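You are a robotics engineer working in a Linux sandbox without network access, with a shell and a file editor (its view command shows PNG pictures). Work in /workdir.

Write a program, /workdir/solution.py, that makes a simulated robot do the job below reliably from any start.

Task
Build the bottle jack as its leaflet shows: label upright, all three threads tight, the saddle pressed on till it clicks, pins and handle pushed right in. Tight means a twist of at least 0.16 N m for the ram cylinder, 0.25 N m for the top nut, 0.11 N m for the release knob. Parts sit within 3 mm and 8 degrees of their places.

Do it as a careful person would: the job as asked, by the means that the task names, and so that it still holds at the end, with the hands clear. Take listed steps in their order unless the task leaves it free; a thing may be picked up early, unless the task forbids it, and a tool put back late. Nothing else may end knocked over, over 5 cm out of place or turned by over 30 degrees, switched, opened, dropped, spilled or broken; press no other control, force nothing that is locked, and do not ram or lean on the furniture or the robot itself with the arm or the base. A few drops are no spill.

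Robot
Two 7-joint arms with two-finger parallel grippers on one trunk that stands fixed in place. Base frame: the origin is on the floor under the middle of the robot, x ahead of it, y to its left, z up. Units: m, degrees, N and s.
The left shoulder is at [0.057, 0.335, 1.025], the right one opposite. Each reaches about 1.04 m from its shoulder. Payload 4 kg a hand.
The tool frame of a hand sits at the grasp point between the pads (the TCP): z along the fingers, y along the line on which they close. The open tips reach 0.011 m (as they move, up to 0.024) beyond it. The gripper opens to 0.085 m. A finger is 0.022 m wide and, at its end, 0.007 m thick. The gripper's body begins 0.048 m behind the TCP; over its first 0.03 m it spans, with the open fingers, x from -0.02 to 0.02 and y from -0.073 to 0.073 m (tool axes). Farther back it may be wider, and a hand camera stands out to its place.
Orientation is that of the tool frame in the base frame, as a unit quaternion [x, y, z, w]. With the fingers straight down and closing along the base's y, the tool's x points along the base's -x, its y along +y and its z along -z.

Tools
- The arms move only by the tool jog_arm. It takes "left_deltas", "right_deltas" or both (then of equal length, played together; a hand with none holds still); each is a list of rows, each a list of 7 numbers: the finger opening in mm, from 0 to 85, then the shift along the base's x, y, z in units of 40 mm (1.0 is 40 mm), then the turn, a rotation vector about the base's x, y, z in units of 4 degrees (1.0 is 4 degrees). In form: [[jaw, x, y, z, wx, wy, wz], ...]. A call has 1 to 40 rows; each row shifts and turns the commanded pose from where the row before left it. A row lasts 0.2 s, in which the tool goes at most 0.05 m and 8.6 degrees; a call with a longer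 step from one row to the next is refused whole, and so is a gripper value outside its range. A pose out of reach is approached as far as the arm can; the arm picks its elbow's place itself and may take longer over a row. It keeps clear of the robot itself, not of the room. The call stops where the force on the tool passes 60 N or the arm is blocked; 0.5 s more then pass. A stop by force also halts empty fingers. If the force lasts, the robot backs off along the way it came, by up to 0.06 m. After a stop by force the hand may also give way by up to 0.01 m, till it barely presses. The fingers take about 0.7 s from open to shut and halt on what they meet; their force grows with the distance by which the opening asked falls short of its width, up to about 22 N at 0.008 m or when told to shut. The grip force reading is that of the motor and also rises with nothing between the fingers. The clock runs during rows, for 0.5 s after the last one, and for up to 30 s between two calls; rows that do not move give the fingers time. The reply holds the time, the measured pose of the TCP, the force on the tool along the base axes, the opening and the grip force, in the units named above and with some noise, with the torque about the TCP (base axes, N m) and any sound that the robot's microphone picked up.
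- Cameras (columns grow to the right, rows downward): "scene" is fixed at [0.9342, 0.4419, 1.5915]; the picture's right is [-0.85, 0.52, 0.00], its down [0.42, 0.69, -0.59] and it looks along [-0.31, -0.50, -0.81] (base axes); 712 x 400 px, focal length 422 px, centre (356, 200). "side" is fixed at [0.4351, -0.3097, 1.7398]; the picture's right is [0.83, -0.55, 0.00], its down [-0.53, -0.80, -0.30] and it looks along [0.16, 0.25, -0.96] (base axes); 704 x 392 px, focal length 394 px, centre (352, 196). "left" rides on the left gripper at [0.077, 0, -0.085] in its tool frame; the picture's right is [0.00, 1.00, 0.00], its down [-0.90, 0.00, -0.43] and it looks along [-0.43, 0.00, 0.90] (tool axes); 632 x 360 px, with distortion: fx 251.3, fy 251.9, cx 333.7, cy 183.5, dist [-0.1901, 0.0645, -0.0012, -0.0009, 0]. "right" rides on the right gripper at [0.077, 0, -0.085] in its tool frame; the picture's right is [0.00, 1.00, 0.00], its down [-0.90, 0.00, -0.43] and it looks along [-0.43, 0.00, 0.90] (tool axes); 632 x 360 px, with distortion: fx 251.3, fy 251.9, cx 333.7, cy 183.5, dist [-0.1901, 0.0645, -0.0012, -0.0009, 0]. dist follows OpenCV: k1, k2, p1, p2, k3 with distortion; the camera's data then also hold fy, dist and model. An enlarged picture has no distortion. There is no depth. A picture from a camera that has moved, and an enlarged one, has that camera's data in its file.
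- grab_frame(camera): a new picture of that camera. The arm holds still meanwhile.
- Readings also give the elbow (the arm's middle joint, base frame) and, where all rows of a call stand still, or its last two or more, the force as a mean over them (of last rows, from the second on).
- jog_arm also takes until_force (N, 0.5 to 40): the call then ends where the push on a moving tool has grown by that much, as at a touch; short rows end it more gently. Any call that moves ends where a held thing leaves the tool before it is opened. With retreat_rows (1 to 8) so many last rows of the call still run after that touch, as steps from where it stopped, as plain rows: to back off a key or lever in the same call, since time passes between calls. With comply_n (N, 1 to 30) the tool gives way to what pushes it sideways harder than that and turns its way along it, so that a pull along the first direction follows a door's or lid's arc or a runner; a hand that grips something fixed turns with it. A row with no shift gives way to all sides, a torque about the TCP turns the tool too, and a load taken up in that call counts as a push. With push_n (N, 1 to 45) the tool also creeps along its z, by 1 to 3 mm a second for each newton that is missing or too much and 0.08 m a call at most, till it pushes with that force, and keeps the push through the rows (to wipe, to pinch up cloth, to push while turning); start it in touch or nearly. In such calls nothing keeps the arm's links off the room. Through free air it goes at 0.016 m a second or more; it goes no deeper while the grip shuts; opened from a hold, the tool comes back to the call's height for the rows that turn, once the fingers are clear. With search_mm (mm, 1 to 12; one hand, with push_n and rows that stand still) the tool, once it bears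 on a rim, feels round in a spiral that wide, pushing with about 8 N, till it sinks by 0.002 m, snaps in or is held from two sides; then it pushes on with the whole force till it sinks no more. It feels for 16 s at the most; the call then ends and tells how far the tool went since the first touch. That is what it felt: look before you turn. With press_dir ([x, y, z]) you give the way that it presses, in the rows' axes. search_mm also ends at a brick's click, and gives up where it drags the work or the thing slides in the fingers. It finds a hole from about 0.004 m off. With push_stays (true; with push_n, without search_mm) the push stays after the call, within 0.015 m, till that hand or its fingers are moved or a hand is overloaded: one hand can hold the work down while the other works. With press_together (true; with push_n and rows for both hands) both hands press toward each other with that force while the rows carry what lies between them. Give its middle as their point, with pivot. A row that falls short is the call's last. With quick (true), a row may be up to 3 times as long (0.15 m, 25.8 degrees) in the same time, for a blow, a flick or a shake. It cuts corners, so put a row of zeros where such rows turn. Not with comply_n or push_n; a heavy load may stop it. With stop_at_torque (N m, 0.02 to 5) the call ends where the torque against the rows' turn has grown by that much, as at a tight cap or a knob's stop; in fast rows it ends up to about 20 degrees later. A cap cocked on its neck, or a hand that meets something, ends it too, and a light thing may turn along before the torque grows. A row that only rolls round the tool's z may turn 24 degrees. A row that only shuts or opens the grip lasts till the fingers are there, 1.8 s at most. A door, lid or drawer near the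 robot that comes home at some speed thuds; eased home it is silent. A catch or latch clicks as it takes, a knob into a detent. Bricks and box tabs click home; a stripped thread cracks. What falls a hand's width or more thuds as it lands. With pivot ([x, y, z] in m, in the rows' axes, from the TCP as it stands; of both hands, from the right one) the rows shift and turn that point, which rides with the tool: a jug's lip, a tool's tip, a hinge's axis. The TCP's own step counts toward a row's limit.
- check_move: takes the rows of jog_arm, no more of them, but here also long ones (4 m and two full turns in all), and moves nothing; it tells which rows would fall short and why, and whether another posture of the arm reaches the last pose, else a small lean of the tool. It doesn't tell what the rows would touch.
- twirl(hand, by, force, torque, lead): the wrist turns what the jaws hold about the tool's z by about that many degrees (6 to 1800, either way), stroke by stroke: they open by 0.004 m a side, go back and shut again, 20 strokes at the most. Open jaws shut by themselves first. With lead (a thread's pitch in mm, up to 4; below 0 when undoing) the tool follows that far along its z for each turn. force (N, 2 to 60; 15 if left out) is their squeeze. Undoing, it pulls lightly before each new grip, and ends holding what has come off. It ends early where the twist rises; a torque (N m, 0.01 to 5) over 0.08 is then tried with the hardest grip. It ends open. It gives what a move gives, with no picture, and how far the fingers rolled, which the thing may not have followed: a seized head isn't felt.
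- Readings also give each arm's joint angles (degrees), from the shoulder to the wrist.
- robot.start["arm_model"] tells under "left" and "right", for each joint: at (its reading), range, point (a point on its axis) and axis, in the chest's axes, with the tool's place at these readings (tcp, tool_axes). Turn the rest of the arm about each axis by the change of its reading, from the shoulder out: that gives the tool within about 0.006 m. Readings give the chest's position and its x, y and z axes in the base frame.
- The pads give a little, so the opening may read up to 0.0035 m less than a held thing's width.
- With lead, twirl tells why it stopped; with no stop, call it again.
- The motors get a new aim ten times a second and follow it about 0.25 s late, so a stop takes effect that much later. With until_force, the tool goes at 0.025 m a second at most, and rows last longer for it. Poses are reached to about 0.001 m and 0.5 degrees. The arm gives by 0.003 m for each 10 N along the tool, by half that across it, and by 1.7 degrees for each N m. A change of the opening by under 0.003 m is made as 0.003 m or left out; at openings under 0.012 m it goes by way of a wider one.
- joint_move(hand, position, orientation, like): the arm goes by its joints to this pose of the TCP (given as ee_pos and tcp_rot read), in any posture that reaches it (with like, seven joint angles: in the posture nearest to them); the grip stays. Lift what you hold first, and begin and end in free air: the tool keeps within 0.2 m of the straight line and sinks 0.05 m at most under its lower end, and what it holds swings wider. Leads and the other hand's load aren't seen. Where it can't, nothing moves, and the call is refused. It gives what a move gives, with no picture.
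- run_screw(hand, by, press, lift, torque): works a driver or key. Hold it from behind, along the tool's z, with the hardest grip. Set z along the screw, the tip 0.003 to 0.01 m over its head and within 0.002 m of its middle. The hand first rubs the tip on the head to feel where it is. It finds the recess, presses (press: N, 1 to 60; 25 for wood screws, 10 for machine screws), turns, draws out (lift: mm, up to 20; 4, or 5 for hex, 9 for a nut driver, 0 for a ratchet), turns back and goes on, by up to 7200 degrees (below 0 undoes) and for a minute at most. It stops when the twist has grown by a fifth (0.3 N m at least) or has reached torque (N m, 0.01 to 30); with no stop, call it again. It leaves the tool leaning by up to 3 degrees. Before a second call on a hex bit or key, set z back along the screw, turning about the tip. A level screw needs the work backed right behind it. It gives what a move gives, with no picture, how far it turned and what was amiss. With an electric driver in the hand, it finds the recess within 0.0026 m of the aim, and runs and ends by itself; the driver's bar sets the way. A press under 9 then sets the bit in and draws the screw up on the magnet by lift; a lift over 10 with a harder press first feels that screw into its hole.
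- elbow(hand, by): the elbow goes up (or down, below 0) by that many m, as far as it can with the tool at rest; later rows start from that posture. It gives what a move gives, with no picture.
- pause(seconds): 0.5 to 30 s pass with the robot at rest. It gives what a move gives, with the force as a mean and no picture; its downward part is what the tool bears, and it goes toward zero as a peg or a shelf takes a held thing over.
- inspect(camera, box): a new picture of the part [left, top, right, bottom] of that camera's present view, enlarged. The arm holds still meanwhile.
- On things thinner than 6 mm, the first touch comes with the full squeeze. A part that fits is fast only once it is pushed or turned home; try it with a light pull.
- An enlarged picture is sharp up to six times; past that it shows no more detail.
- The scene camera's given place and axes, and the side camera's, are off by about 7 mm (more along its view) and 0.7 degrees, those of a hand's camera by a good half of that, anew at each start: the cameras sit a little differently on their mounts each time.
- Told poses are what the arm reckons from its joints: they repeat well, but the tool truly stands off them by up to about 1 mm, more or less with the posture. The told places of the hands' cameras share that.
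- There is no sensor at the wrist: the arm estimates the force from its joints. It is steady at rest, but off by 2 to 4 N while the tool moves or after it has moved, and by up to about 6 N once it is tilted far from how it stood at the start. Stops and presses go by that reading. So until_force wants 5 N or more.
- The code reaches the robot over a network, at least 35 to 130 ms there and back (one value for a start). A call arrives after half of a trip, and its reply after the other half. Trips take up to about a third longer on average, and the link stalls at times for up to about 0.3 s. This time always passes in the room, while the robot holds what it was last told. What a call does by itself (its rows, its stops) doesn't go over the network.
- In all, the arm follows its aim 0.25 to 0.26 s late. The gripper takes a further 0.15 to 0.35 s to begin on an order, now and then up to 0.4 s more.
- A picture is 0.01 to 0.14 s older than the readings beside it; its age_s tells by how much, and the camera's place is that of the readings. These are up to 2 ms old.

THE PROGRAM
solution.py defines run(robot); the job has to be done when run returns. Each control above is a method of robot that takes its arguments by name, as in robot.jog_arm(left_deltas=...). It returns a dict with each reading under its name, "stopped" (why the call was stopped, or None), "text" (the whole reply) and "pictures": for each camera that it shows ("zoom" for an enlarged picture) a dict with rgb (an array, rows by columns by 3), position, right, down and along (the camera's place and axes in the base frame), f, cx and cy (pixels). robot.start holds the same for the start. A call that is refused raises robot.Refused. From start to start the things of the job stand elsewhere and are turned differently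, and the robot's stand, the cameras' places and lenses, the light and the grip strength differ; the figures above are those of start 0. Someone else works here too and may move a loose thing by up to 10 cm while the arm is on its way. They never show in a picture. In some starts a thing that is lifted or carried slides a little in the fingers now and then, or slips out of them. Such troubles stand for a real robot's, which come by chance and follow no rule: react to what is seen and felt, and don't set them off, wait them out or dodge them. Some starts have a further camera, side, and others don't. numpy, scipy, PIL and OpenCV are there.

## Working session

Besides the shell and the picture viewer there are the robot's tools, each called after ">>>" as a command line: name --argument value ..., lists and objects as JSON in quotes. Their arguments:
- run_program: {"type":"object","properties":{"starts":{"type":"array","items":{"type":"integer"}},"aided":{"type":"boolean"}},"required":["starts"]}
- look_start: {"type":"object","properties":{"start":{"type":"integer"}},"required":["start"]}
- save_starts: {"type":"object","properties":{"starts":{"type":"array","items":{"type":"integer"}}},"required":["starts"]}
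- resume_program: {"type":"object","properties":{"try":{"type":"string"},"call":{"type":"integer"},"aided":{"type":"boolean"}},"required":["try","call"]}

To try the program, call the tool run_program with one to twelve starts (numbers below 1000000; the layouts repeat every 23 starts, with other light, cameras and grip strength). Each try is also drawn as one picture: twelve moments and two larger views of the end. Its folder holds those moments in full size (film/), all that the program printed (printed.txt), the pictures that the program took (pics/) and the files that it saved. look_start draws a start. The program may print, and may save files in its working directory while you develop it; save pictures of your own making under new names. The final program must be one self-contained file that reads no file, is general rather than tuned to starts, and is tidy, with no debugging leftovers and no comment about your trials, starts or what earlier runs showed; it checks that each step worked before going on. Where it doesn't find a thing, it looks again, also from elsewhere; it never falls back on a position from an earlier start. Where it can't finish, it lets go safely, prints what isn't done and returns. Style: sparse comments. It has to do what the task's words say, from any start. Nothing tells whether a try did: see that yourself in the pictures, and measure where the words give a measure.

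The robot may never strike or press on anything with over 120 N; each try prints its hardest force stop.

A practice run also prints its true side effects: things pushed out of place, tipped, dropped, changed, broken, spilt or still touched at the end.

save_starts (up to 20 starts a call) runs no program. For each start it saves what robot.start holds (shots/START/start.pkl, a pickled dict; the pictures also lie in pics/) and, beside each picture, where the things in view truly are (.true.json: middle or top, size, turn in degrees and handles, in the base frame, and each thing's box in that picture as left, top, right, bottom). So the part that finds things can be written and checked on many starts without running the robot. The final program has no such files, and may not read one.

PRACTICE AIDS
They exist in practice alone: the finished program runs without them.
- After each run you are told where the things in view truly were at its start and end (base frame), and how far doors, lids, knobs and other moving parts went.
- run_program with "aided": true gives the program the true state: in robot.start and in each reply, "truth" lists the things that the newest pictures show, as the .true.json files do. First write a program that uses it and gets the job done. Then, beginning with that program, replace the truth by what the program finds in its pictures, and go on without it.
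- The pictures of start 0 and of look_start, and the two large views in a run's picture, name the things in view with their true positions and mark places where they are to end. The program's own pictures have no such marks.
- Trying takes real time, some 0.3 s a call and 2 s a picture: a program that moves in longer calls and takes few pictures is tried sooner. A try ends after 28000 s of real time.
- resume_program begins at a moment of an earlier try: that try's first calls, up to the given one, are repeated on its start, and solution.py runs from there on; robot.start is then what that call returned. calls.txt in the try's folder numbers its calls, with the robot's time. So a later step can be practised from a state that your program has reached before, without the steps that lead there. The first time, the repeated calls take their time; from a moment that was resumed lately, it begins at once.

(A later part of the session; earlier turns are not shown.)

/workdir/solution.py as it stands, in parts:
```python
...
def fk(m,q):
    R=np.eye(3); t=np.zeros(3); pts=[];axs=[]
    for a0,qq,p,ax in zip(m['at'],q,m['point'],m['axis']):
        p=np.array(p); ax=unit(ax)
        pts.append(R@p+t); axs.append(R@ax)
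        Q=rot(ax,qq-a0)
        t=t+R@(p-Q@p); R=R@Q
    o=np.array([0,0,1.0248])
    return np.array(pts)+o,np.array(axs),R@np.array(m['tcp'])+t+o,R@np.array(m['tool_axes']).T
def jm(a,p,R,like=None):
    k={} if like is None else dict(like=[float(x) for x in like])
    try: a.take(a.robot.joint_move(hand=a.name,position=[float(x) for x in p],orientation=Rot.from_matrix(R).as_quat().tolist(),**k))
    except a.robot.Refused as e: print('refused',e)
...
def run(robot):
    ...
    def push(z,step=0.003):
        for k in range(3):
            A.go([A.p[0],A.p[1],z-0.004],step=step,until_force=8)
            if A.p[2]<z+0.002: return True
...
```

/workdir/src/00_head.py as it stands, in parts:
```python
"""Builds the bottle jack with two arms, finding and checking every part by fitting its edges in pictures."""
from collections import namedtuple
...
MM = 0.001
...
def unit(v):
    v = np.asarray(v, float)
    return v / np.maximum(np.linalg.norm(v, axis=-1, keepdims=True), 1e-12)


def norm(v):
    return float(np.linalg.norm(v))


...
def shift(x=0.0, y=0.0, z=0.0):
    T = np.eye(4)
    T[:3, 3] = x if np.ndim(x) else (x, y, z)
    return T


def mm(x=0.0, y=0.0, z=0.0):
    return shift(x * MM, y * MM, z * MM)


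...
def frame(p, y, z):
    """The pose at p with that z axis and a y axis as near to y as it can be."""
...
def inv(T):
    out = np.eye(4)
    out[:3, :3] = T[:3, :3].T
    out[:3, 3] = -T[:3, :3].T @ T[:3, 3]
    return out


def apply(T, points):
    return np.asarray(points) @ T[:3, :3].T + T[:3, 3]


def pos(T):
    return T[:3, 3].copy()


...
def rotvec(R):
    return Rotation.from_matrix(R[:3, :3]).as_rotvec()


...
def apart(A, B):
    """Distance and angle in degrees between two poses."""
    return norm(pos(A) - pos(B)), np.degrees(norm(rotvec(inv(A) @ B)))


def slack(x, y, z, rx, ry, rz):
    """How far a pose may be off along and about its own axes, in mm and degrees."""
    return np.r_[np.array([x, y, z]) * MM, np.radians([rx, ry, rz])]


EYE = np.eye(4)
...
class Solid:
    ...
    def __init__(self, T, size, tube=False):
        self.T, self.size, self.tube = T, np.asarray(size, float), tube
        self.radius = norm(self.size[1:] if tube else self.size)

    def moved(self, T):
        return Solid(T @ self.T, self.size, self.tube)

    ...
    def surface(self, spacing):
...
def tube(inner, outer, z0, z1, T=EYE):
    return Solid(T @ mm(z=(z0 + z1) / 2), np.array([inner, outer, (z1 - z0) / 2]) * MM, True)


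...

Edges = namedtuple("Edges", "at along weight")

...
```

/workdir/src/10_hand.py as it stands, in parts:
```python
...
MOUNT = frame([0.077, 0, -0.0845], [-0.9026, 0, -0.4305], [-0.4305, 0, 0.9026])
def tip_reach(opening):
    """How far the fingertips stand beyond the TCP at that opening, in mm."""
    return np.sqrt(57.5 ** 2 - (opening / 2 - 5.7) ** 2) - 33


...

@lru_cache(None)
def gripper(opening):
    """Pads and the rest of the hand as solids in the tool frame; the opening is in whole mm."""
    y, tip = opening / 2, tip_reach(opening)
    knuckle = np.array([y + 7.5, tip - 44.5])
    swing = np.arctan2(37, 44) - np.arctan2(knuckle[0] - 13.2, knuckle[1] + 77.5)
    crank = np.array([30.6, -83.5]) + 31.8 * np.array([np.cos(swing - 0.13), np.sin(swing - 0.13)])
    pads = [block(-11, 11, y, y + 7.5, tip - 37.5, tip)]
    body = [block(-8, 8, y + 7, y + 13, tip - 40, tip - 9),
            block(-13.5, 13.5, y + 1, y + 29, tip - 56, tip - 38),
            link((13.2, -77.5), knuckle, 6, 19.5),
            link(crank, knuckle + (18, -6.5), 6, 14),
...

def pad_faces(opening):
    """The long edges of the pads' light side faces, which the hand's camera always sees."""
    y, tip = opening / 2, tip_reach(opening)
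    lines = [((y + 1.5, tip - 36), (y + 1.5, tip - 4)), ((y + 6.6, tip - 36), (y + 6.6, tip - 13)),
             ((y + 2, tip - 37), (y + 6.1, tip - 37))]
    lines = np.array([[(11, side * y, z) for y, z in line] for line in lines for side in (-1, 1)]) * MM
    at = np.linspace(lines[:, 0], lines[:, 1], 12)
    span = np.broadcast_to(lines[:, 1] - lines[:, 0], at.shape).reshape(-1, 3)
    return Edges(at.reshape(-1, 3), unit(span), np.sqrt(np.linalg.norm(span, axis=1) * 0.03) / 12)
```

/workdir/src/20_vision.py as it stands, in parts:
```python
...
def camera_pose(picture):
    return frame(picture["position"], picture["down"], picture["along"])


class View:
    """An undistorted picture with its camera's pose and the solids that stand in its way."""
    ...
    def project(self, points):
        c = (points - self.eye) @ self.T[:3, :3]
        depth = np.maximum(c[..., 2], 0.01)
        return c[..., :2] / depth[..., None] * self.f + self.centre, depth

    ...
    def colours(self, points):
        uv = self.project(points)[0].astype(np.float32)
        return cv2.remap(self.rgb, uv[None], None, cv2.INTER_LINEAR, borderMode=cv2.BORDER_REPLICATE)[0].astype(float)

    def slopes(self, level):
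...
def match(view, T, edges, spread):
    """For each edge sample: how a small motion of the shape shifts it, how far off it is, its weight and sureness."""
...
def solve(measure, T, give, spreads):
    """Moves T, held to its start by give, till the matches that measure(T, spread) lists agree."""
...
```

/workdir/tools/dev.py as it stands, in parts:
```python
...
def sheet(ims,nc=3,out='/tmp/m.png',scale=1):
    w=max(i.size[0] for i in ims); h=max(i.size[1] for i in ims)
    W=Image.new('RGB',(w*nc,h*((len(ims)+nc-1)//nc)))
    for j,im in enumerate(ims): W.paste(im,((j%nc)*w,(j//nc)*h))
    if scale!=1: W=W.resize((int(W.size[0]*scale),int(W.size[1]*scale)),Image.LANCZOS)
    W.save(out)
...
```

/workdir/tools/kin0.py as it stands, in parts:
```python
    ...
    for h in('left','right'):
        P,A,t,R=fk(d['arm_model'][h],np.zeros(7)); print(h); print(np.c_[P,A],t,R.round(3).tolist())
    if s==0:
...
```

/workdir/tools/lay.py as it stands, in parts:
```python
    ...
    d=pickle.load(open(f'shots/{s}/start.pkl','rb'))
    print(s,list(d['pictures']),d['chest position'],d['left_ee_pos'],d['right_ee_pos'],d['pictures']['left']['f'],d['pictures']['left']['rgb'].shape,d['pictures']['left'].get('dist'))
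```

```bash
cd /workdir; python3 - <<'E'
s=open('src/00_head.py').read()
s=s.replace('''        self.radius = norm(self.size[1:] if tube else self.size)
''','''        self.radius = norm(self.size[1:] if tube else self.size)
        half = np.abs(T[:3, :3]) @ (self.size[[1, 1, 2]] if tube else self.size)
        self.low, self.high = T[:3, 3] - half, T[:3, 3] + half
''')
s=s.replace('''Edges = namedtuple(''','''def clearance(points, solids, reach):
    """The distance of each point from the nearest solid, up to reach."""
    flat = points.reshape(-1, 3)
    order = np.argsort(flat[:, 2])
    flat = flat[order]
    x, y, z = np.ascontiguousarray(flat.T)
    low, high = flat.min(0) - reach, flat.max(0) + reach
    nearest = np.full(len(flat), reach)
    for s in solids:
        if (s.low < high).all() and (s.high > low).all():
            (x0, y0, z0), (x1, y1, z1) = s.low - reach, s.high + reach
            a, b = np.searchsorted(z, (z0, z1))
            i = a + np.flatnonzero((x[a:b] > x0) & (x[a:b] < x1) & (y[a:b] > y0) & (y[a:b] < y1))
            if len(i):
                nearest[i] = np.minimum(nearest[i], s.distance(flat[i]))
    out = np.empty(len(flat))
    out[order] = nearest
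    return out.reshape(points.shape[:-1])


Edges = namedtuple(''')
open('src/00_head.py','w').write(s)
s=open('src/10_hand.py').read()
s=s.replace('''def pad_faces(''','''@lru_cache(None)
def hand_points(opening, coarse):
    """Points over the hand, with the room that each needs beside things and over the table."""
    pads, body = gripper(opening)
    groups = [(pads + [body[0], body[5]], 4, 0, 1), (body[1:5] + body[6:10], 8, 2, 10), (body[10:], 14, 7, 25)]
    rows = [np.c_[p, np.tile([side * MM, floor * MM], (len(p), 1))] for solids, spacing, side, floor in groups
            for p in (s.surface(spacing * MM * (2 if coarse else 1)) for s in solids)]
    return np.concatenate(rows)


def pad_faces(''')
s=s.replace('''    """The long edges of the pads' light side faces, which the hand's camera always sees."""''','''    """The edges of the pads' light side faces, which the hand's camera always sees."""''')
s+='''

def pad_patches(opening):
    """Points on those light faces, and points on the dark fingers round them."""
    y, tip = opening / 2, tip_reach(opening)
    light = [(a, b) for a in (2.4, 5.7) for b in (16, 23, 30, 35.8)]
    dark = [(7.8, 18), (7.8, 24), (7.8, 30), (0.4, 20), (0.4, 30), (4, 38.6)]
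    return [np.array([(11, side * (y + a), tip - b) for a, b in patch for side in (-1, 1)]) * MM for patch in (light, dark)]
'''
open('src/10_hand.py','w').write(s)
E
cat > src/30_arm.py <<'E'


# ---------------------------------------------------------------- the arms

class Trouble(Exception):
    """A step went wrong in a way that calls for a fresh look and another try."""


def zyz(R, sign):
    return np.c_[np.arctan2(sign * R[:, 1, 2], sign * R[:, 0, 2]), sign * np.arccos(np.clip(R[:, 2, 2], -1, 1)),
                 np.arctan2(sign * R[:, 2, 1], -sign * R[:, 2, 0])]


class Linkage:
    """The kinematics of one arm, for many postures at once."""
    SWIVELS = np.radians([0, -15, 15, -35, 35, -60, 60])
    NEAREST, FARTHEST = 0.27, 0.722

    def __init__(self, model, chest):
        self.zero, self.range = np.array(model["at"]), np.array(model["range"])
        self.points, self.axes = apply(chest, model["point"]), unit(model["axis"]) @ chest[:3, :3].T
        self.tool = chest @ frame(model["tcp"], *model["tool_axes"][1:])
        (tool,), (points,), (axes,) = self.forward(np.zeros(7))
        self.signs, self.upright = np.sign(axes @ (Y + Z)), tool[:3, :3]
        self.shoulder = np.r_[points[0, :2], points[1, 2]]
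        self.upper, self.lower, self.hand = np.diff([*points[1::2, 2], tool[2, 3]])

    def forward(self, q):
        """The tool's poses, and the points and directions of the joints' axes."""
        angles = np.radians(np.atleast_2d(q) - self.zero)
        T, points, axes = np.tile(EYE, (len(angles), 1, 1)), [], []
        for point, axis, a in zip(self.points, self.axes, angles.T):
            points.append(T[:, :3, :3] @ point + T[:, :3, 3])
            axes.append(T[:, :3, :3] @ axis)
            step = np.tile(EYE, (len(angles), 1, 1))
            step[:, :3, :3] = Rotation.from_rotvec(np.outer(a, axis)).as_matrix()
            step[:, :3, 3] = point - step[:, :3, :3] @ point
            T = T @ step
        return T @ self.tool, np.stack(points, 1), np.stack(axes, 1)

    def wrist(self, T):
        return T[..., :3, 3] - self.hand * T[..., :3, 2] - self.shoulder

    def reach(self, T):
        return np.linalg.norm(self.wrist(T), axis=-1)

    def ideal(self, T, swivel, flip):
        """The closed solution for an arm whose axes meet in the shoulder and in the wrist."""
        n = unit(self.wrist(T))
        d = np.clip(self.reach(T), 0.15, self.upper + self.lower - 1e-4)
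        up = unit(Z - n * n[:, 2:])
        out = np.cos(swivel)[:, None] * up + np.sin(swivel)[:, None] * np.cross(n, up)
        lift = np.arccos((self.upper ** 2 + d ** 2 - self.lower ** 2) / (2 * self.upper * d))[:, None]
        bend = np.arccos((d ** 2 - self.upper ** 2 - self.lower ** 2) / (2 * self.upper * self.lower))
        x, z = np.sin(lift) * n - np.cos(lift) * out, np.cos(lift) * n + np.sin(lift) * out
        upper = np.stack([x, np.cross(z, x), z], 2)
        lower = upper @ Rotation.from_rotvec(np.outer(bend, Y)).as_matrix()
        hand = lower.transpose(0, 2, 1) @ T[:, :3, :3] @ self.upright.T
        lean = np.where((z[:, :2] * n[:, :2]).sum(1) < 0, -1, 1)
        return np.degrees(np.c_[zyz(upper, lean), bend, zyz(hand, flip)]) * self.signs

    def postures(self, poses):
        """The ways to take the tool through these poses with one kind of posture, and the strain of each."""
        swivel, flip = (a.ravel() for a in np.meshgrid(self.SWIVELS, (1, -1)))
        wanted = np.tile(poses, (len(swivel), 1, 1))
        aim = wanted.copy()
        for _ in range(3):
            q = self.ideal(aim, np.repeat(swivel, len(poses)), np.repeat(flip, len(poses)))
            miss = wanted[:, :3, 3] - self.forward(q)[0][:, :3, 3]
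            aim[:, :3, 3] += miss
        q = q.reshape(len(swivel), len(poses), 7)
        room = np.minimum(q - self.range[:, 0], self.range[:, 1] - q).min((1, 2))
        smooth = np.abs(np.diff(q, axis=1)).max((1, 2), initial=0) < 45
        ok = (np.abs(miss).reshape(len(q), -1).max(1) < 3 * MM) & (room > 8) & smooth
        straight = np.maximum(20 - np.abs(q[:, :, 1::2]), 0).max((1, 2))
        strain = np.abs(swivel) + np.maximum(25 - room, 0) / 12 + straight / 10
        return q[ok], strain[ok]

    def bones(self, points):
        ends = points[:, [1, 3, 5, 6]]
        return np.concatenate([np.linspace(ends[:, k], ends[:, k + 1], 7, axis=1) for k in range(3)], 1)

    def raised(self, q, by):
        for _ in range(4):
            (tool,), (points,), (axes,) = self.forward(q)
            J = np.r_[np.cross(axes, pos(tool) - points).T, 0.15 * axes.T]
            q = q + np.degrees(J.T @ np.linalg.solve(J @ J.T + 0.004 * np.eye(6), np.r_[by / 4, 0, 0, 0]))
        return np.clip(q, self.range[:, 0] + 5, self.range[:, 1] - 5)


class Arm:
    """One arm with its gripper and camera. The opening is in mm; aim is the pose last commanded."""

    def __init__(self, robot, name):
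        start = robot.start
        self.robot, self.name, self.side = robot, name, 1 if name == "left" else -1
        self.linkage = Linkage(start["arm_model"][name], frame(start["chest position"], *start["chest axes"][1:]))
        self.lens, self.mount = start["pictures"][name], MOUNT
        self.load, self.held = None, EYE
        self.read(start)
        self.aim, self.jaw = self.T, min(self.opening, 85)

    def read(self, reply):
        self.T = shift(reply[f"{self.name}_ee_pos"])
        self.T[:3, :3] = Rotation.from_quat(reply[f"{self.name}_tcp_rot"]).as_matrix()
        self.q = np.array(reply[f"{self.name}_joint angles"])
        self.opening, self.squeeze = reply[f"{self.name}_opening"] / MM, reply[f"{self.name}_grip_force"]
        self.force = np.array(reply[f"{self.name}_contact_force"])
        self.stop, self.text = reply["stopped"] or "", reply["text"]

    def order(self, control, aim, **arguments):
        try:
            self.read(getattr(self.robot, control)(**arguments))
        except self.robot.Refused as refusal:
            raise Trouble(f"{control} was refused: {refusal}") from None
        self.aim = self.T if self.stop or aim is None else aim
        if self.load and ("left the tool" in self.stop or self.opening < 3):
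            part, self.load = self.load, None
            part.T, part.lost = self.T @ self.held, True
            raise Trouble(f"the {part.name} slipped out of the fingers")

    def jog(self, rows, aim, **options):
        rows = [[float(self.jaw), *map(float, row)] for row in rows]
        self.order("jog_arm", aim, **{f"{self.name}_deltas": rows}, **options)

    def grip(self, opening):
        self.jaw = min(opening, 85)
        self.jog([np.zeros(6)], self.aim)

    def move(self, T, step=20 * MM, touch=None):
        """Goes straight to T and tells whether it got there; with touch it stops at that force."""
        way, swing = pos(T) - pos(self.aim), np.degrees(rotvec(T[:3, :3] @ self.aim[:3, :3].T))
        count = int(np.clip(np.ceil(max(norm(way) / step, norm(swing) / 6)), 1, 40))
        self.jog([np.r_[way / 0.04, swing / 4] / count] * count, T, **({"until_force": touch} if touch else {}))
        return not self.stop

    def settle(self, T, within=0.3 * MM):
        """Works off what friction in the joints leaves over."""
        for _ in range(5):
            distance, turned = apart(self.T, T)
            if distance < within and turned < 0.5:
                return
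            aim = T @ inv(self.T) @ self.aim if turned > 0.25 else shift(pos(T) - pos(self.T)) @ self.aim
            if apart(aim, T)[0] > 3 * MM or not self.move(aim, touch=8):
                return

    def swing(self, q, T=None):
        """Goes to the posture q by the joints, in pieces short enough to keep to that line."""
        stops = np.linspace(self.q, q, int(np.abs(q - self.q).max() / 45) + 2)[1:]
        poses = list(self.linkage.forward(stops)[0])
        for like, pose in zip(stops, poses if T is None else poses[:-1] + [T]):
            self.order("joint_move", pose, hand=self.name, position=pos(pose).tolist(),
                       orientation=Rotation.from_matrix(pose[:3, :3]).as_quat().tolist(), like=like.tolist())
            if self.stop:
                raise Trouble(f"the {self.name} arm {self.stop}")

    def fingers(self):
        pads, body = gripper(int(round(self.opening)))
        return [s.moved(self.T) for s in pads + body[:-3]]

    def bulk(self):
        (tool,), (points,), _ = self.linkage.forward(self.q)
        ends = [points[1], points[3], points[5], apply(tool, Z * 0.02)]
        return [tube(0, radius, -20, norm(b - a) / MM + 20, frame(a, unit(b - a)[[1, 2, 0]] * (1, -1, 2), b - a))
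                for a, b, radius in zip(ends, ends[1:], (60, 55, 110))]

    def pixels(self, points):
        c = apply(inv(self.T @ self.mount), points)
        xy = np.clip(c[:, :2] / np.maximum(c[:, 2:], 0.01), -2, 2)
        r2, (k1, k2) = (xy ** 2).sum(1, keepdims=True), self.lens["dist"][:2]
        return xy * (1 + k1 * r2 + k2 * r2 ** 2) * self.lens["f"] + (self.lens["cx"], self.lens["cy"])

    def shoot(self, points, border=8):
        """An enlarged picture that holds these points, as far as the camera sees them."""
        size = np.array(self.lens["rgb"].shape[1::-1])
        uv = np.clip(self.pixels(points), 0, size)
        half = size / 2 * np.clip(((np.ptp(uv, axis=0) + 2 * border) / size).max(), 1 / 6, 1)
        middle = np.clip((uv.min(0) + uv.max(0)) / 2, half, size - half)
        box = [int(round(v)) for v in (*(middle - half), *(middle + half))]
        picture = self.robot.inspect(camera=self.name, box=box)["pictures"]["zoom"]
        self.T = frame(pos(self.T), *(camera_pose(picture) @ inv(MOUNT))[:3, 1:3].T)
        return View(picture, self.T @ self.mount, self.fingers())

    def calibrate(self):
        """Finds how the camera truly sits on the hand from the pads in its pictures."""
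        to_camera, shots = inv(MOUNT), []
        for opening in (85, 45, 12):
            self.grip(opening)
            edges = pad_faces(self.opening)
            view = self.shoot(apply(self.T, edges.at), 22)
            view.T = EYE
            edges = Edges(apply(to_camera, edges.at), edges.along @ MOUNT[:3, :3], edges.weight)
            shots.append((view, edges, [apply(to_camera, p) for p in pad_patches(self.opening)]))
        ticks = np.arange(-10, 10.1, 0.8) * MM
        shifts = np.stack(np.meshgrid(ticks, ticks, ticks[::2]), -1).reshape(-1, 3)
        contrast = sum(sign * np.log(view.colours(shifts[:, None] + patch).mean(2) + 30).mean(1)
                       for view, _, patches in shots for sign, patch in zip((1, -1), patches))
        found = solve(lambda T, spread: [match(view, T, edges, spread) for view, edges, _ in shots],
                      shift(shifts[contrast.argmax()]), slack(3, 3, 3, 0.35, 0.35, 0.35), (0.8, 0.5, 0.3, 0.2, 0.15))
        self.mount = MOUNT @ inv(found.T)
        return found.score > 0.4
E
python3 - <<'E'
s=open('/workdir/src/20_vision.py').read()
s=s.replace('''        uv = self.project(points)[0].astype(np.float32)
        return cv2.remap(self.rgb, uv[None], None, cv2.INTER_LINEAR, borderMode=cv2.BORDER_REPLICATE)[0].astype(float)
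''','''        uv = self.project(points)[0].astype(np.float32).reshape(len(points), -1, 2)
        rgb = cv2.remap(self.rgb, uv, None, cv2.INTER_LINEAR, borderMode=cv2.BORDER_REPLICATE)
        return rgb.reshape(points.shape).astype(float)
''')
s+='''

def mosaic(views, low, high, level, pixel=0.8 * MM):
    """Joins pictures taken from one spot into one that looks straight down on the area from low to high."""
    eye = views[0].eye
    grid = np.stack(np.meshgrid(np.arange(high[1], low[1], -pixel), np.arange(high[0], low[0], -pixel)), -1)
    points = np.dstack([grid[..., ::-1], np.full(grid.shape[:2], level)]).astype(np.float32)
    total, weights = np.zeros(points.shape, np.float32), np.zeros(points.shape[:2], np.float32)
    for view in views:
        uv = view.project(points)[0].astype(np.float32)
        weight = np.clip(np.minimum(uv, view.size - 1 - uv).min(2), 0, 40) ** 2 * view.f ** 2
        total += cv2.remap(view.rgb, uv, None, cv2.INTER_LINEAR) * weight[..., None]
        weights += weight
    picture = {"rgb": (total / np.maximum(weights, 1e-9)[..., None]).astype(np.uint8), "f": (eye[2] - level) / pixel,
               "cx": (high[1] - eye[1]) / pixel + 0.5, "cy": (high[0] - eye[0]) / pixel + 0.5}
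    view = View(picture, frame(eye, -X, -Z), views[0].screens)
    view.blank = cv2.dilate((weights == 0).astype(np.uint8), np.ones((7, 7))) > 0
    return view
'''
open('/workdir/src/20_vision.py','w').write(s)
E
cat > /tmp/e.py <<'E'
import pickle,time
def run(robot):
    arms=[Arm(robot,n) for n in('left','right')]; out={}
    for a in arms:
        t=time.time(); ok=a.calibrate(); D=a.mount@inv(MOUNT)
        print(a.name,ok,(pos(inv(MOUNT)@a.mount)*1000).round(2),np.degrees(rotvec(D)).round(2),(pos(D)*1000).round(2),round(time.time()-t,1))
        T=frame([0.50,a.side*0.22,1.17],Y,[0.05,0,-1]); q,st=a.linkage.postures([T]); i=(st+np.abs(q[:,0]-a.q).sum(1)/200).argmin()
        a.grip(85); a.swing(q[i,0],T); print(' err',apart(a.T,T),(a.q-q[i,0]).round(1))
    for a in arms:
        vs=[]
        for x in (0.31,0.52,0.73):
            for y in (-0.57,-0.23,0.11):
                c=np.array([[x+dx,y+dy,0.74] for dx in(0,.22) for dy in(0,.36)])
                vs.append(a.shoot(c,4))
        m=mosaic(vs,(0.3,-0.58),(0.96,0.48),0.74)
        out[a.name]=dict(rgb=m.rgb,f=m.f,centre=m.centre,T=m.T,tool=a.T,blank=m.blank,fs=[v.f for v in vs])
    tr={}
    for c in ('left','right','scene'):
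        t=robot.grab_frame(camera=c).get('truth'); t=t['things'] if isinstance(t,dict) else t
        for x in t: tr[(x['name'],tuple(x['centre']))]=x
    out['truth']=list(tr.values()); pickle.dump(out,open('survey.pkl','wb'))
    a=arms[1]; T0=a.T
    for k in range(3):
        T=mm(*np.random.uniform(-15,15,3))@T0; a.move(T); e=[(pos(a.T)-pos(T))*1000]
        for j in range(4):
            a.move(shift(pos(T)-pos(a.T))@a.aim); e.append((pos(a.T)-pos(T))*1000)
        print(np.linalg.norm(e,axis=1).round(2))
E
cat src/[0-3]*.py /tmp/e.py > solution.py
```

```text
(no output)
```

>>> run_program --starts '[14,0]' --aided true

```text
start 14: the program ran to its end; ended at 33 s after 52 calls; force stops 0; side effects: none; picture: runs/045_start14/film.png
truly, at the start (base frame, m): tank o-ring middle [0.53, 0.159, 0.769], turned -90.0 degrees; oil tank middle [0.697, 0.04, 0.79], turned -44.0 degrees; jack ram middle [0.63, 0.255, 0.82], turned -90.0 degrees; wiper ring middle [0.542, 0.254, 0.769], turned -90.0 degrees; pump plunger middle [0.575, -0.228, 0.786], turned -92.0 degrees; pump lever middle [0.395, 0.041, 0.753], turned 146.0 degrees; clevis pin middle [0.453, -0.227, 0.775], turned -92.0 degrees; clevis pin middle [0.451, -0.285, 0.775], turned -92.0 degrees; jack handle middle [0.532, -0.357, 0.778], turned -2.0 degrees; ram cylinder middle [0.706, -0.113, 0.756], turned -48.0 degrees; top nut middle [0.47, -0.123, 0.753], turned -128.0 degrees; jack saddle middle [0.635, -0.23, 0.758], turned -92.0 degrees; release knob middle [0.62, -0.142, 0.753], turned 12.0 degrees; jack parts board middle [0.622, 0.203, 0.755], turned -90.0 degrees; jack parts board middle [0.534, -0.292, 0.759], turned -92.0 degrees; jack base middle [0.589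, -0.04, 0.788], turned -90.0 degrees
truly, at the end (base frame, m): tank o-ring middle [0.53, 0.159, 0.769], turned -90.0 degrees; oil tank middle [0.697, 0.04, 0.79], turned -44.0 degrees; jack ram middle [0.63, 0.255, 0.82], turned -90.0 degrees; wiper ring middle [0.542, 0.254, 0.769], turned -90.0 degrees; pump plunger middle [0.575, -0.228, 0.786], turned -92.0 degrees; pump lever middle [0.395, 0.041, 0.753], turned 146.0 degrees; clevis pin middle [0.453, -0.227, 0.775], turned -92.0 degrees; clevis pin middle [0.451, -0.285, 0.775], turned -92.0 degrees; jack handle middle [0.532, -0.357, 0.778], turned -2.0 degrees; ram cylinder middle [0.706, -0.113, 0.756], turned -48.0 degrees; top nut middle [0.47, -0.123, 0.753], turned -128.0 degrees; jack saddle middle [0.635, -0.23, 0.758], turned -92.0 degrees; release knob middle [0.62, -0.142, 0.753], turned 12.0 degrees; jack parts board middle [0.534, -0.292, 0.759], turned -92.0 degrees; jack parts board middle [0.622, 0.203, 0.755], turned -90.0 degrees; jack base middle [0.589, -0.04, 0.788], turned -90.0 degrees
left True [-3.14  3.06  2.94] [-0.14 -0.01 -0.06] [-4.04 -2.84  1.32] 3.2
 err (0.0005000000000001392, np.float64(0.34307151734641)) [-0.   0.2 -0.6 -0.3  0.5  0.3 -0.7]
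right True [-2.58  3.23 -1.28] [-0.1  -0.21  0.38] [-2.67 -2.94 -2.83] 3.1
 err (0.00028284271247460747, np.float64(0.2819910989083672)) [-0.6 -0.1 -0.7  0.3  0.2 -0.3 -0.2]
[0.2  0.39 0.32 1.82 1.37]
[0.12 0.35 0.35 0.71 1.28]
[0.24 0.38 0.86 0.23 0.52]

start 0: the program ran to its end; ended at 32 s after 52 calls; force stops 0; side effects: none; picture: runs/045_start0/film.png
truly, at the start (base frame, m): tank o-ring middle [0.633, 0.124, 0.769], turned -89.0 degrees; oil tank middle [0.703, 0.334, 0.79], turned 72.0 degrees; jack ram middle [0.731, 0.223, 0.82], turned -89.0 degrees; wiper ring middle [0.643, 0.219, 0.769], turned -89.0 degrees; pump plunger middle [0.639, -0.215, 0.786], turned -71.0 degrees; pump lever middle [0.58, -0.02, 0.753], turned 108.0 degrees; clevis pin middle [0.525, -0.258, 0.775], turned -71.0 degrees; clevis pin middle [0.544, -0.313, 0.775], turned -71.0 degrees; jack handle middle [0.645, -0.351, 0.778], turned 19.0 degrees; ram cylinder middle [0.503, 0.049, 0.756], turned -70.0 degrees; top nut middle [0.725, 0.131, 0.771], turned -89.0 degrees; jack saddle middle [0.696, -0.196, 0.758], turned -71.0 degrees; release knob middle [0.859, -0.004, 0.753], turned -24.0 degrees; o-ring carton middle [0.559, 0.426, 0.75], turned -4.0 degrees; jack parts board middle [0.724, 0.171, 0.755], turned -89.0 degrees; paste tin middle [0.659, 0.426, 0.749], turned -90.0 degrees
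truly, at the end (base frame, m): tank o-ring middle [0.633, 0.124, 0.769], turned -89.0 degrees; oil tank middle [0.703, 0.334, 0.79], turned 72.0 degrees; jack ram middle [0.731, 0.223, 0.82], turned -89.0 degrees; wiper ring middle [0.643, 0.219, 0.769], turned -89.0 degrees; pump plunger middle [0.639, -0.215, 0.786], turned -71.0 degrees; pump lever middle [0.58, -0.02, 0.753], turned 108.0 degrees; clevis pin middle [0.525, -0.258, 0.775], turned -71.0 degrees; clevis pin middle [0.544, -0.313, 0.775], turned -71.0 degrees; jack handle middle [0.645, -0.351, 0.778], turned 19.0 degrees; ram cylinder middle [0.503, 0.049, 0.756], turned -70.0 degrees; top nut middle [0.725, 0.131, 0.771], turned -89.0 degrees; jack saddle middle [0.696, -0.196, 0.758], turned -71.0 degrees; release knob middle [0.859, -0.004, 0.753], turned -24.0 degrees
left True [-1.33 -5.05  8.41] [0.06 0.27 0.2 ] [ 1.35 -1.68 10.13] 3.3
 err (0.0008774964387392864, np.float64(0.2553504219489156)) [-0.   0.1 -0.4 -0.2  0.3  0.2 -0.2]
right True [ 0.13 -1.44  4.56] [ 0.07 -0.06 -0.35] [-0.75  0.5   4.65] 2.7
 err (0.0003162277660168031, np.float64(0.11273566497293704)) [-0.3  0.2 -0.7 -0.2  0.3  0.2 -0.2]
[0.39 0.4  0.85 1.11 1.11]
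[0.59 0.76 0.97 0.57 0.45]
[0.39 0.3  0.33 1.18 0.88]
```

```bash
cd /workdir; cat > /tmp/e.py <<'E'
def run(robot):
    np.set_printoptions(precision=1,suppress=True,linewidth=200); rng=np.random.default_rng(1)
    a=Arm(robot,'right')
    T0=frame([0.62,-0.05,0.98],Y,[0,0,-1]); q,st=a.linkage.postures([T0]); i=(st+np.abs(q[:,0]-a.q).sum(1)/200).argmin(); a.swing(q[i,0],T0)
    def e(T): return (pos(a.T)-pos(T))*1000
    print('rest',[e(T0) for _ in range(6) if a.grip(85) is None])
    for ax in (X,Y,Z):
        o=[]
        for k in range(1,11): a.move(shift(ax*k*0.0003)@T0); o.append(e(T0))
        print('steps',ax); print(np.array(o).T); a.move(mm(0,0,20)@T0); a.move(T0)
    for L,step,touch in ((3,1,None),(3,20,None),(8,2,None),(8,20,None),(8,2,8),(20,4,8),(20,20,None)):
        o=[]
        for k in range(6):
            T=mm(*rng.uniform(-2,2,2),0)@T0; a.move(mm(0,0,L)@T); a.move(T,step*MM,touch); o.append(e(T))
        o=np.array(o); print('down',L,step,touch,'mean',o.mean(0),'sd',o.std(0).round(2).tolist(),'x',o[:,0],'y',o[:,1])
E
cat src/[0-3]*.py /tmp/e.py > solution.py
```

```text
(no output)
```

>>> run_program --starts '[0]' --aided true

```text
start 0: the program ran to its end; ended at 126 s after 127 calls; force stops 0; side effects: none; picture: runs/046_start0/film.png
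truly, at the start (base frame, m): tank o-ring middle [0.633, 0.124, 0.769], turned -89.0 degrees; oil tank middle [0.703, 0.334, 0.79], turned 72.0 degrees; jack ram middle [0.731, 0.223, 0.82], turned -89.0 degrees; wiper ring middle [0.643, 0.219, 0.769], turned -89.0 degrees; pump plunger middle [0.639, -0.215, 0.786], turned -71.0 degrees; pump lever middle [0.58, -0.02, 0.753], turned 108.0 degrees; clevis pin middle [0.525, -0.258, 0.775], turned -71.0 degrees; clevis pin middle [0.544, -0.313, 0.775], turned -71.0 degrees; jack handle middle [0.645, -0.351, 0.778], turned 19.0 degrees; ram cylinder middle [0.503, 0.049, 0.756], turned -70.0 degrees; top nut middle [0.725, 0.131, 0.771], turned -89.0 degrees; jack saddle middle [0.696, -0.196, 0.758], turned -71.0 degrees; release knob middle [0.859, -0.004, 0.753], turned -24.0 degrees; o-ring carton middle [0.559, 0.426, 0.75], turned -4.0 degrees; jack parts board middle [0.724, 0.171, 0.755], turned -89.0 degrees; paste tin middle [0.659, 0.426, 0.749], turned -90.0 degrees
truly, at the end (base frame, m): tank o-ring middle [0.633, 0.124, 0.769], turned -89.0 degrees; oil tank middle [0.703, 0.334, 0.79], turned 72.0 degrees; jack ram middle [0.731, 0.223, 0.82], turned -89.0 degrees; wiper ring middle [0.643, 0.219, 0.769], turned -89.0 degrees; pump plunger middle [0.639, -0.215, 0.786], turned -71.0 degrees; pump lever middle [0.58, -0.02, 0.753], turned 108.0 degrees; clevis pin middle [0.525, -0.258, 0.775], turned -71.0 degrees; clevis pin middle [0.544, -0.313, 0.775], turned -71.0 degrees; jack handle middle [0.645, -0.351, 0.778], turned 19.0 degrees; ram cylinder middle [0.503, 0.049, 0.756], turned -70.0 degrees; top nut middle [0.725, 0.131, 0.771], turned -89.0 degrees; jack saddle middle [0.696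, -0.196, 0.758], turned -71.0 degrees; release knob middle [0.859, -0.004, 0.753], turned -24.0 degrees; jack base middle [0.689, -0.04, 0.788], turned -90.0 degrees; o-ring carton middle [0.559, 0.426, 0.75], turned -4.0 degrees; jack parts board middle [0.624, -0.29, 0.759], turned -71.0 degrees
rest [array([0. , 0.1, 0.3]), array([0. , 0.1, 0.3]), array([0. , 0.1, 0.2]), array([0. , 0.1, 0.3]), array([0. , 0.1, 0.3]), array([0. , 0.1, 0.3])]
steps [1. 0. 0.]
[[ 0.   0.   1.3  1.3  1.3  1.3  2.6  2.4  2.5  2.7]
 [ 0.1  0.1  0.2  0.1  0.1  0.1 -0.5 -0.4 -0.4  0.8]
 [ 0.3  0.3  0.3  0.4  0.4  0.3  0.1  0.   0.1  0.3]]
steps [0. 1. 0.]
[[-0.6  0.   0.   0.   0.   0.5 -0.2 -0.1 -0.1  0.2]
 [ 0.1  1.   0.8  0.8  0.8  1.9  2.3  2.2  2.2  3.4]
 [ 0.1  0.   0.1  0.1  0.1 -0.1  0.2  0.2  0.1 -0.1]]
steps [0. 0. 1.]
[[-0.2 -0.2 -0.2 -0.2 -0.2 -0.3 -0.3 -0.3 -0.1 -0.1]
 [ 0.2  0.2  0.1  0.1  0.1  0.1  0.1  0.1  0.1  0.1]
 [ 0.3  0.3  1.1  1.1  1.1  2.1  2.1  2.1  3.   3. ]]
down 3 1 None mean [-0.1 -0.2 -0.5] sd [0.19, 0.19, 0.51] x [-0.1 -0.2 -0.1  0.2  0.2 -0.3] y [-0.3 -0.5 -0.1 -0.1 -0.4  0. ]
down 3 20 None mean [ 0.  -0.  -1.3] sd [0.24, 0.13, 0.34] x [-0.1  0.4  0.2 -0.3  0.2 -0.1] y [-0.1  0.2 -0.1 -0.   0.1 -0.2]
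down 8 2 None mean [ 0.  -0.2 -1.2] sd [0.18, 0.39, 0.3] x [ 0.4  0.  -0.1  0.1 -0.2  0. ] y [-0.4  0.4  0.2 -0.3 -0.1 -0.8]
down 8 20 None mean [-0.1 -0.  -1. ] sd [0.21, 0.23, 0.29] x [-0.5 -0.1 -0.1 -0.1 -0.2  0.3] y [ 0.1 -0.2  0.4 -0.2 -0.  -0.2]
down 8 2 8 mean [-0.1  0.1 -1.2] sd [0.37, 0.21, 0.27] x [-0.3 -0.1  0.   0.2 -0.8  0.3] y [-0.3  0.1  0.4  0.2 -0.   0.2]
down 20 4 8 mean [ 0.  -0.2 -0.5] sd [0.26, 0.26, 0.4] x [ 0.  -0.4  0.4 -0.3  0.2  0.2] y [ 0.2 -0.6 -0.2  0.  -0.3 -0.4]
down 20 20 None mean [ 0.1 -0.4 -0.3] sd [0.14, 0.2, 0.36] x [ 0.   0.1  0.3 -0.1  0.3  0. ] y [-0.3 -0.7 -0.1 -0.2 -0.4 -0.5]
```

```bash
cd /workdir; cat >> tools/dev.py <<'E'
def load_survey(run):
    d=pickle.load(open(f'{run}/survey.pkl','rb')); vs=[]
    for n in('left','right'):
        e=d[n]; pads,body=gripper(85)
        v=View(dict(rgb=e['rgb'],f=e['f'],cx=e['centre'][0]+.5,cy=e['centre'][1]+.5),e['T'],[s.moved(e['tool']) for s in pads+body[:-3]]); v.blank=e['blank']; vs.append(v)
    return vs,d['truth']
E
python3 - <<'E'
import sys; sys.path.insert(0,'tools')
from dev import *
ims=[]
for r in('runs/045_start14','runs/045_start0'):
    vs,t=load_survey(r); ims+=[Image.fromarray(v.rgb) for v in vs]
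print(pickle.load(open('runs/045_start0/survey.pkl','rb'))['left']['fs'])
sheet(ims,2,scale=0.7)
E
```

```text
[575.5, 571.4, 592.3, 777.2, 766.8, 804.9, 825.2, 912.3, 933.2]
```

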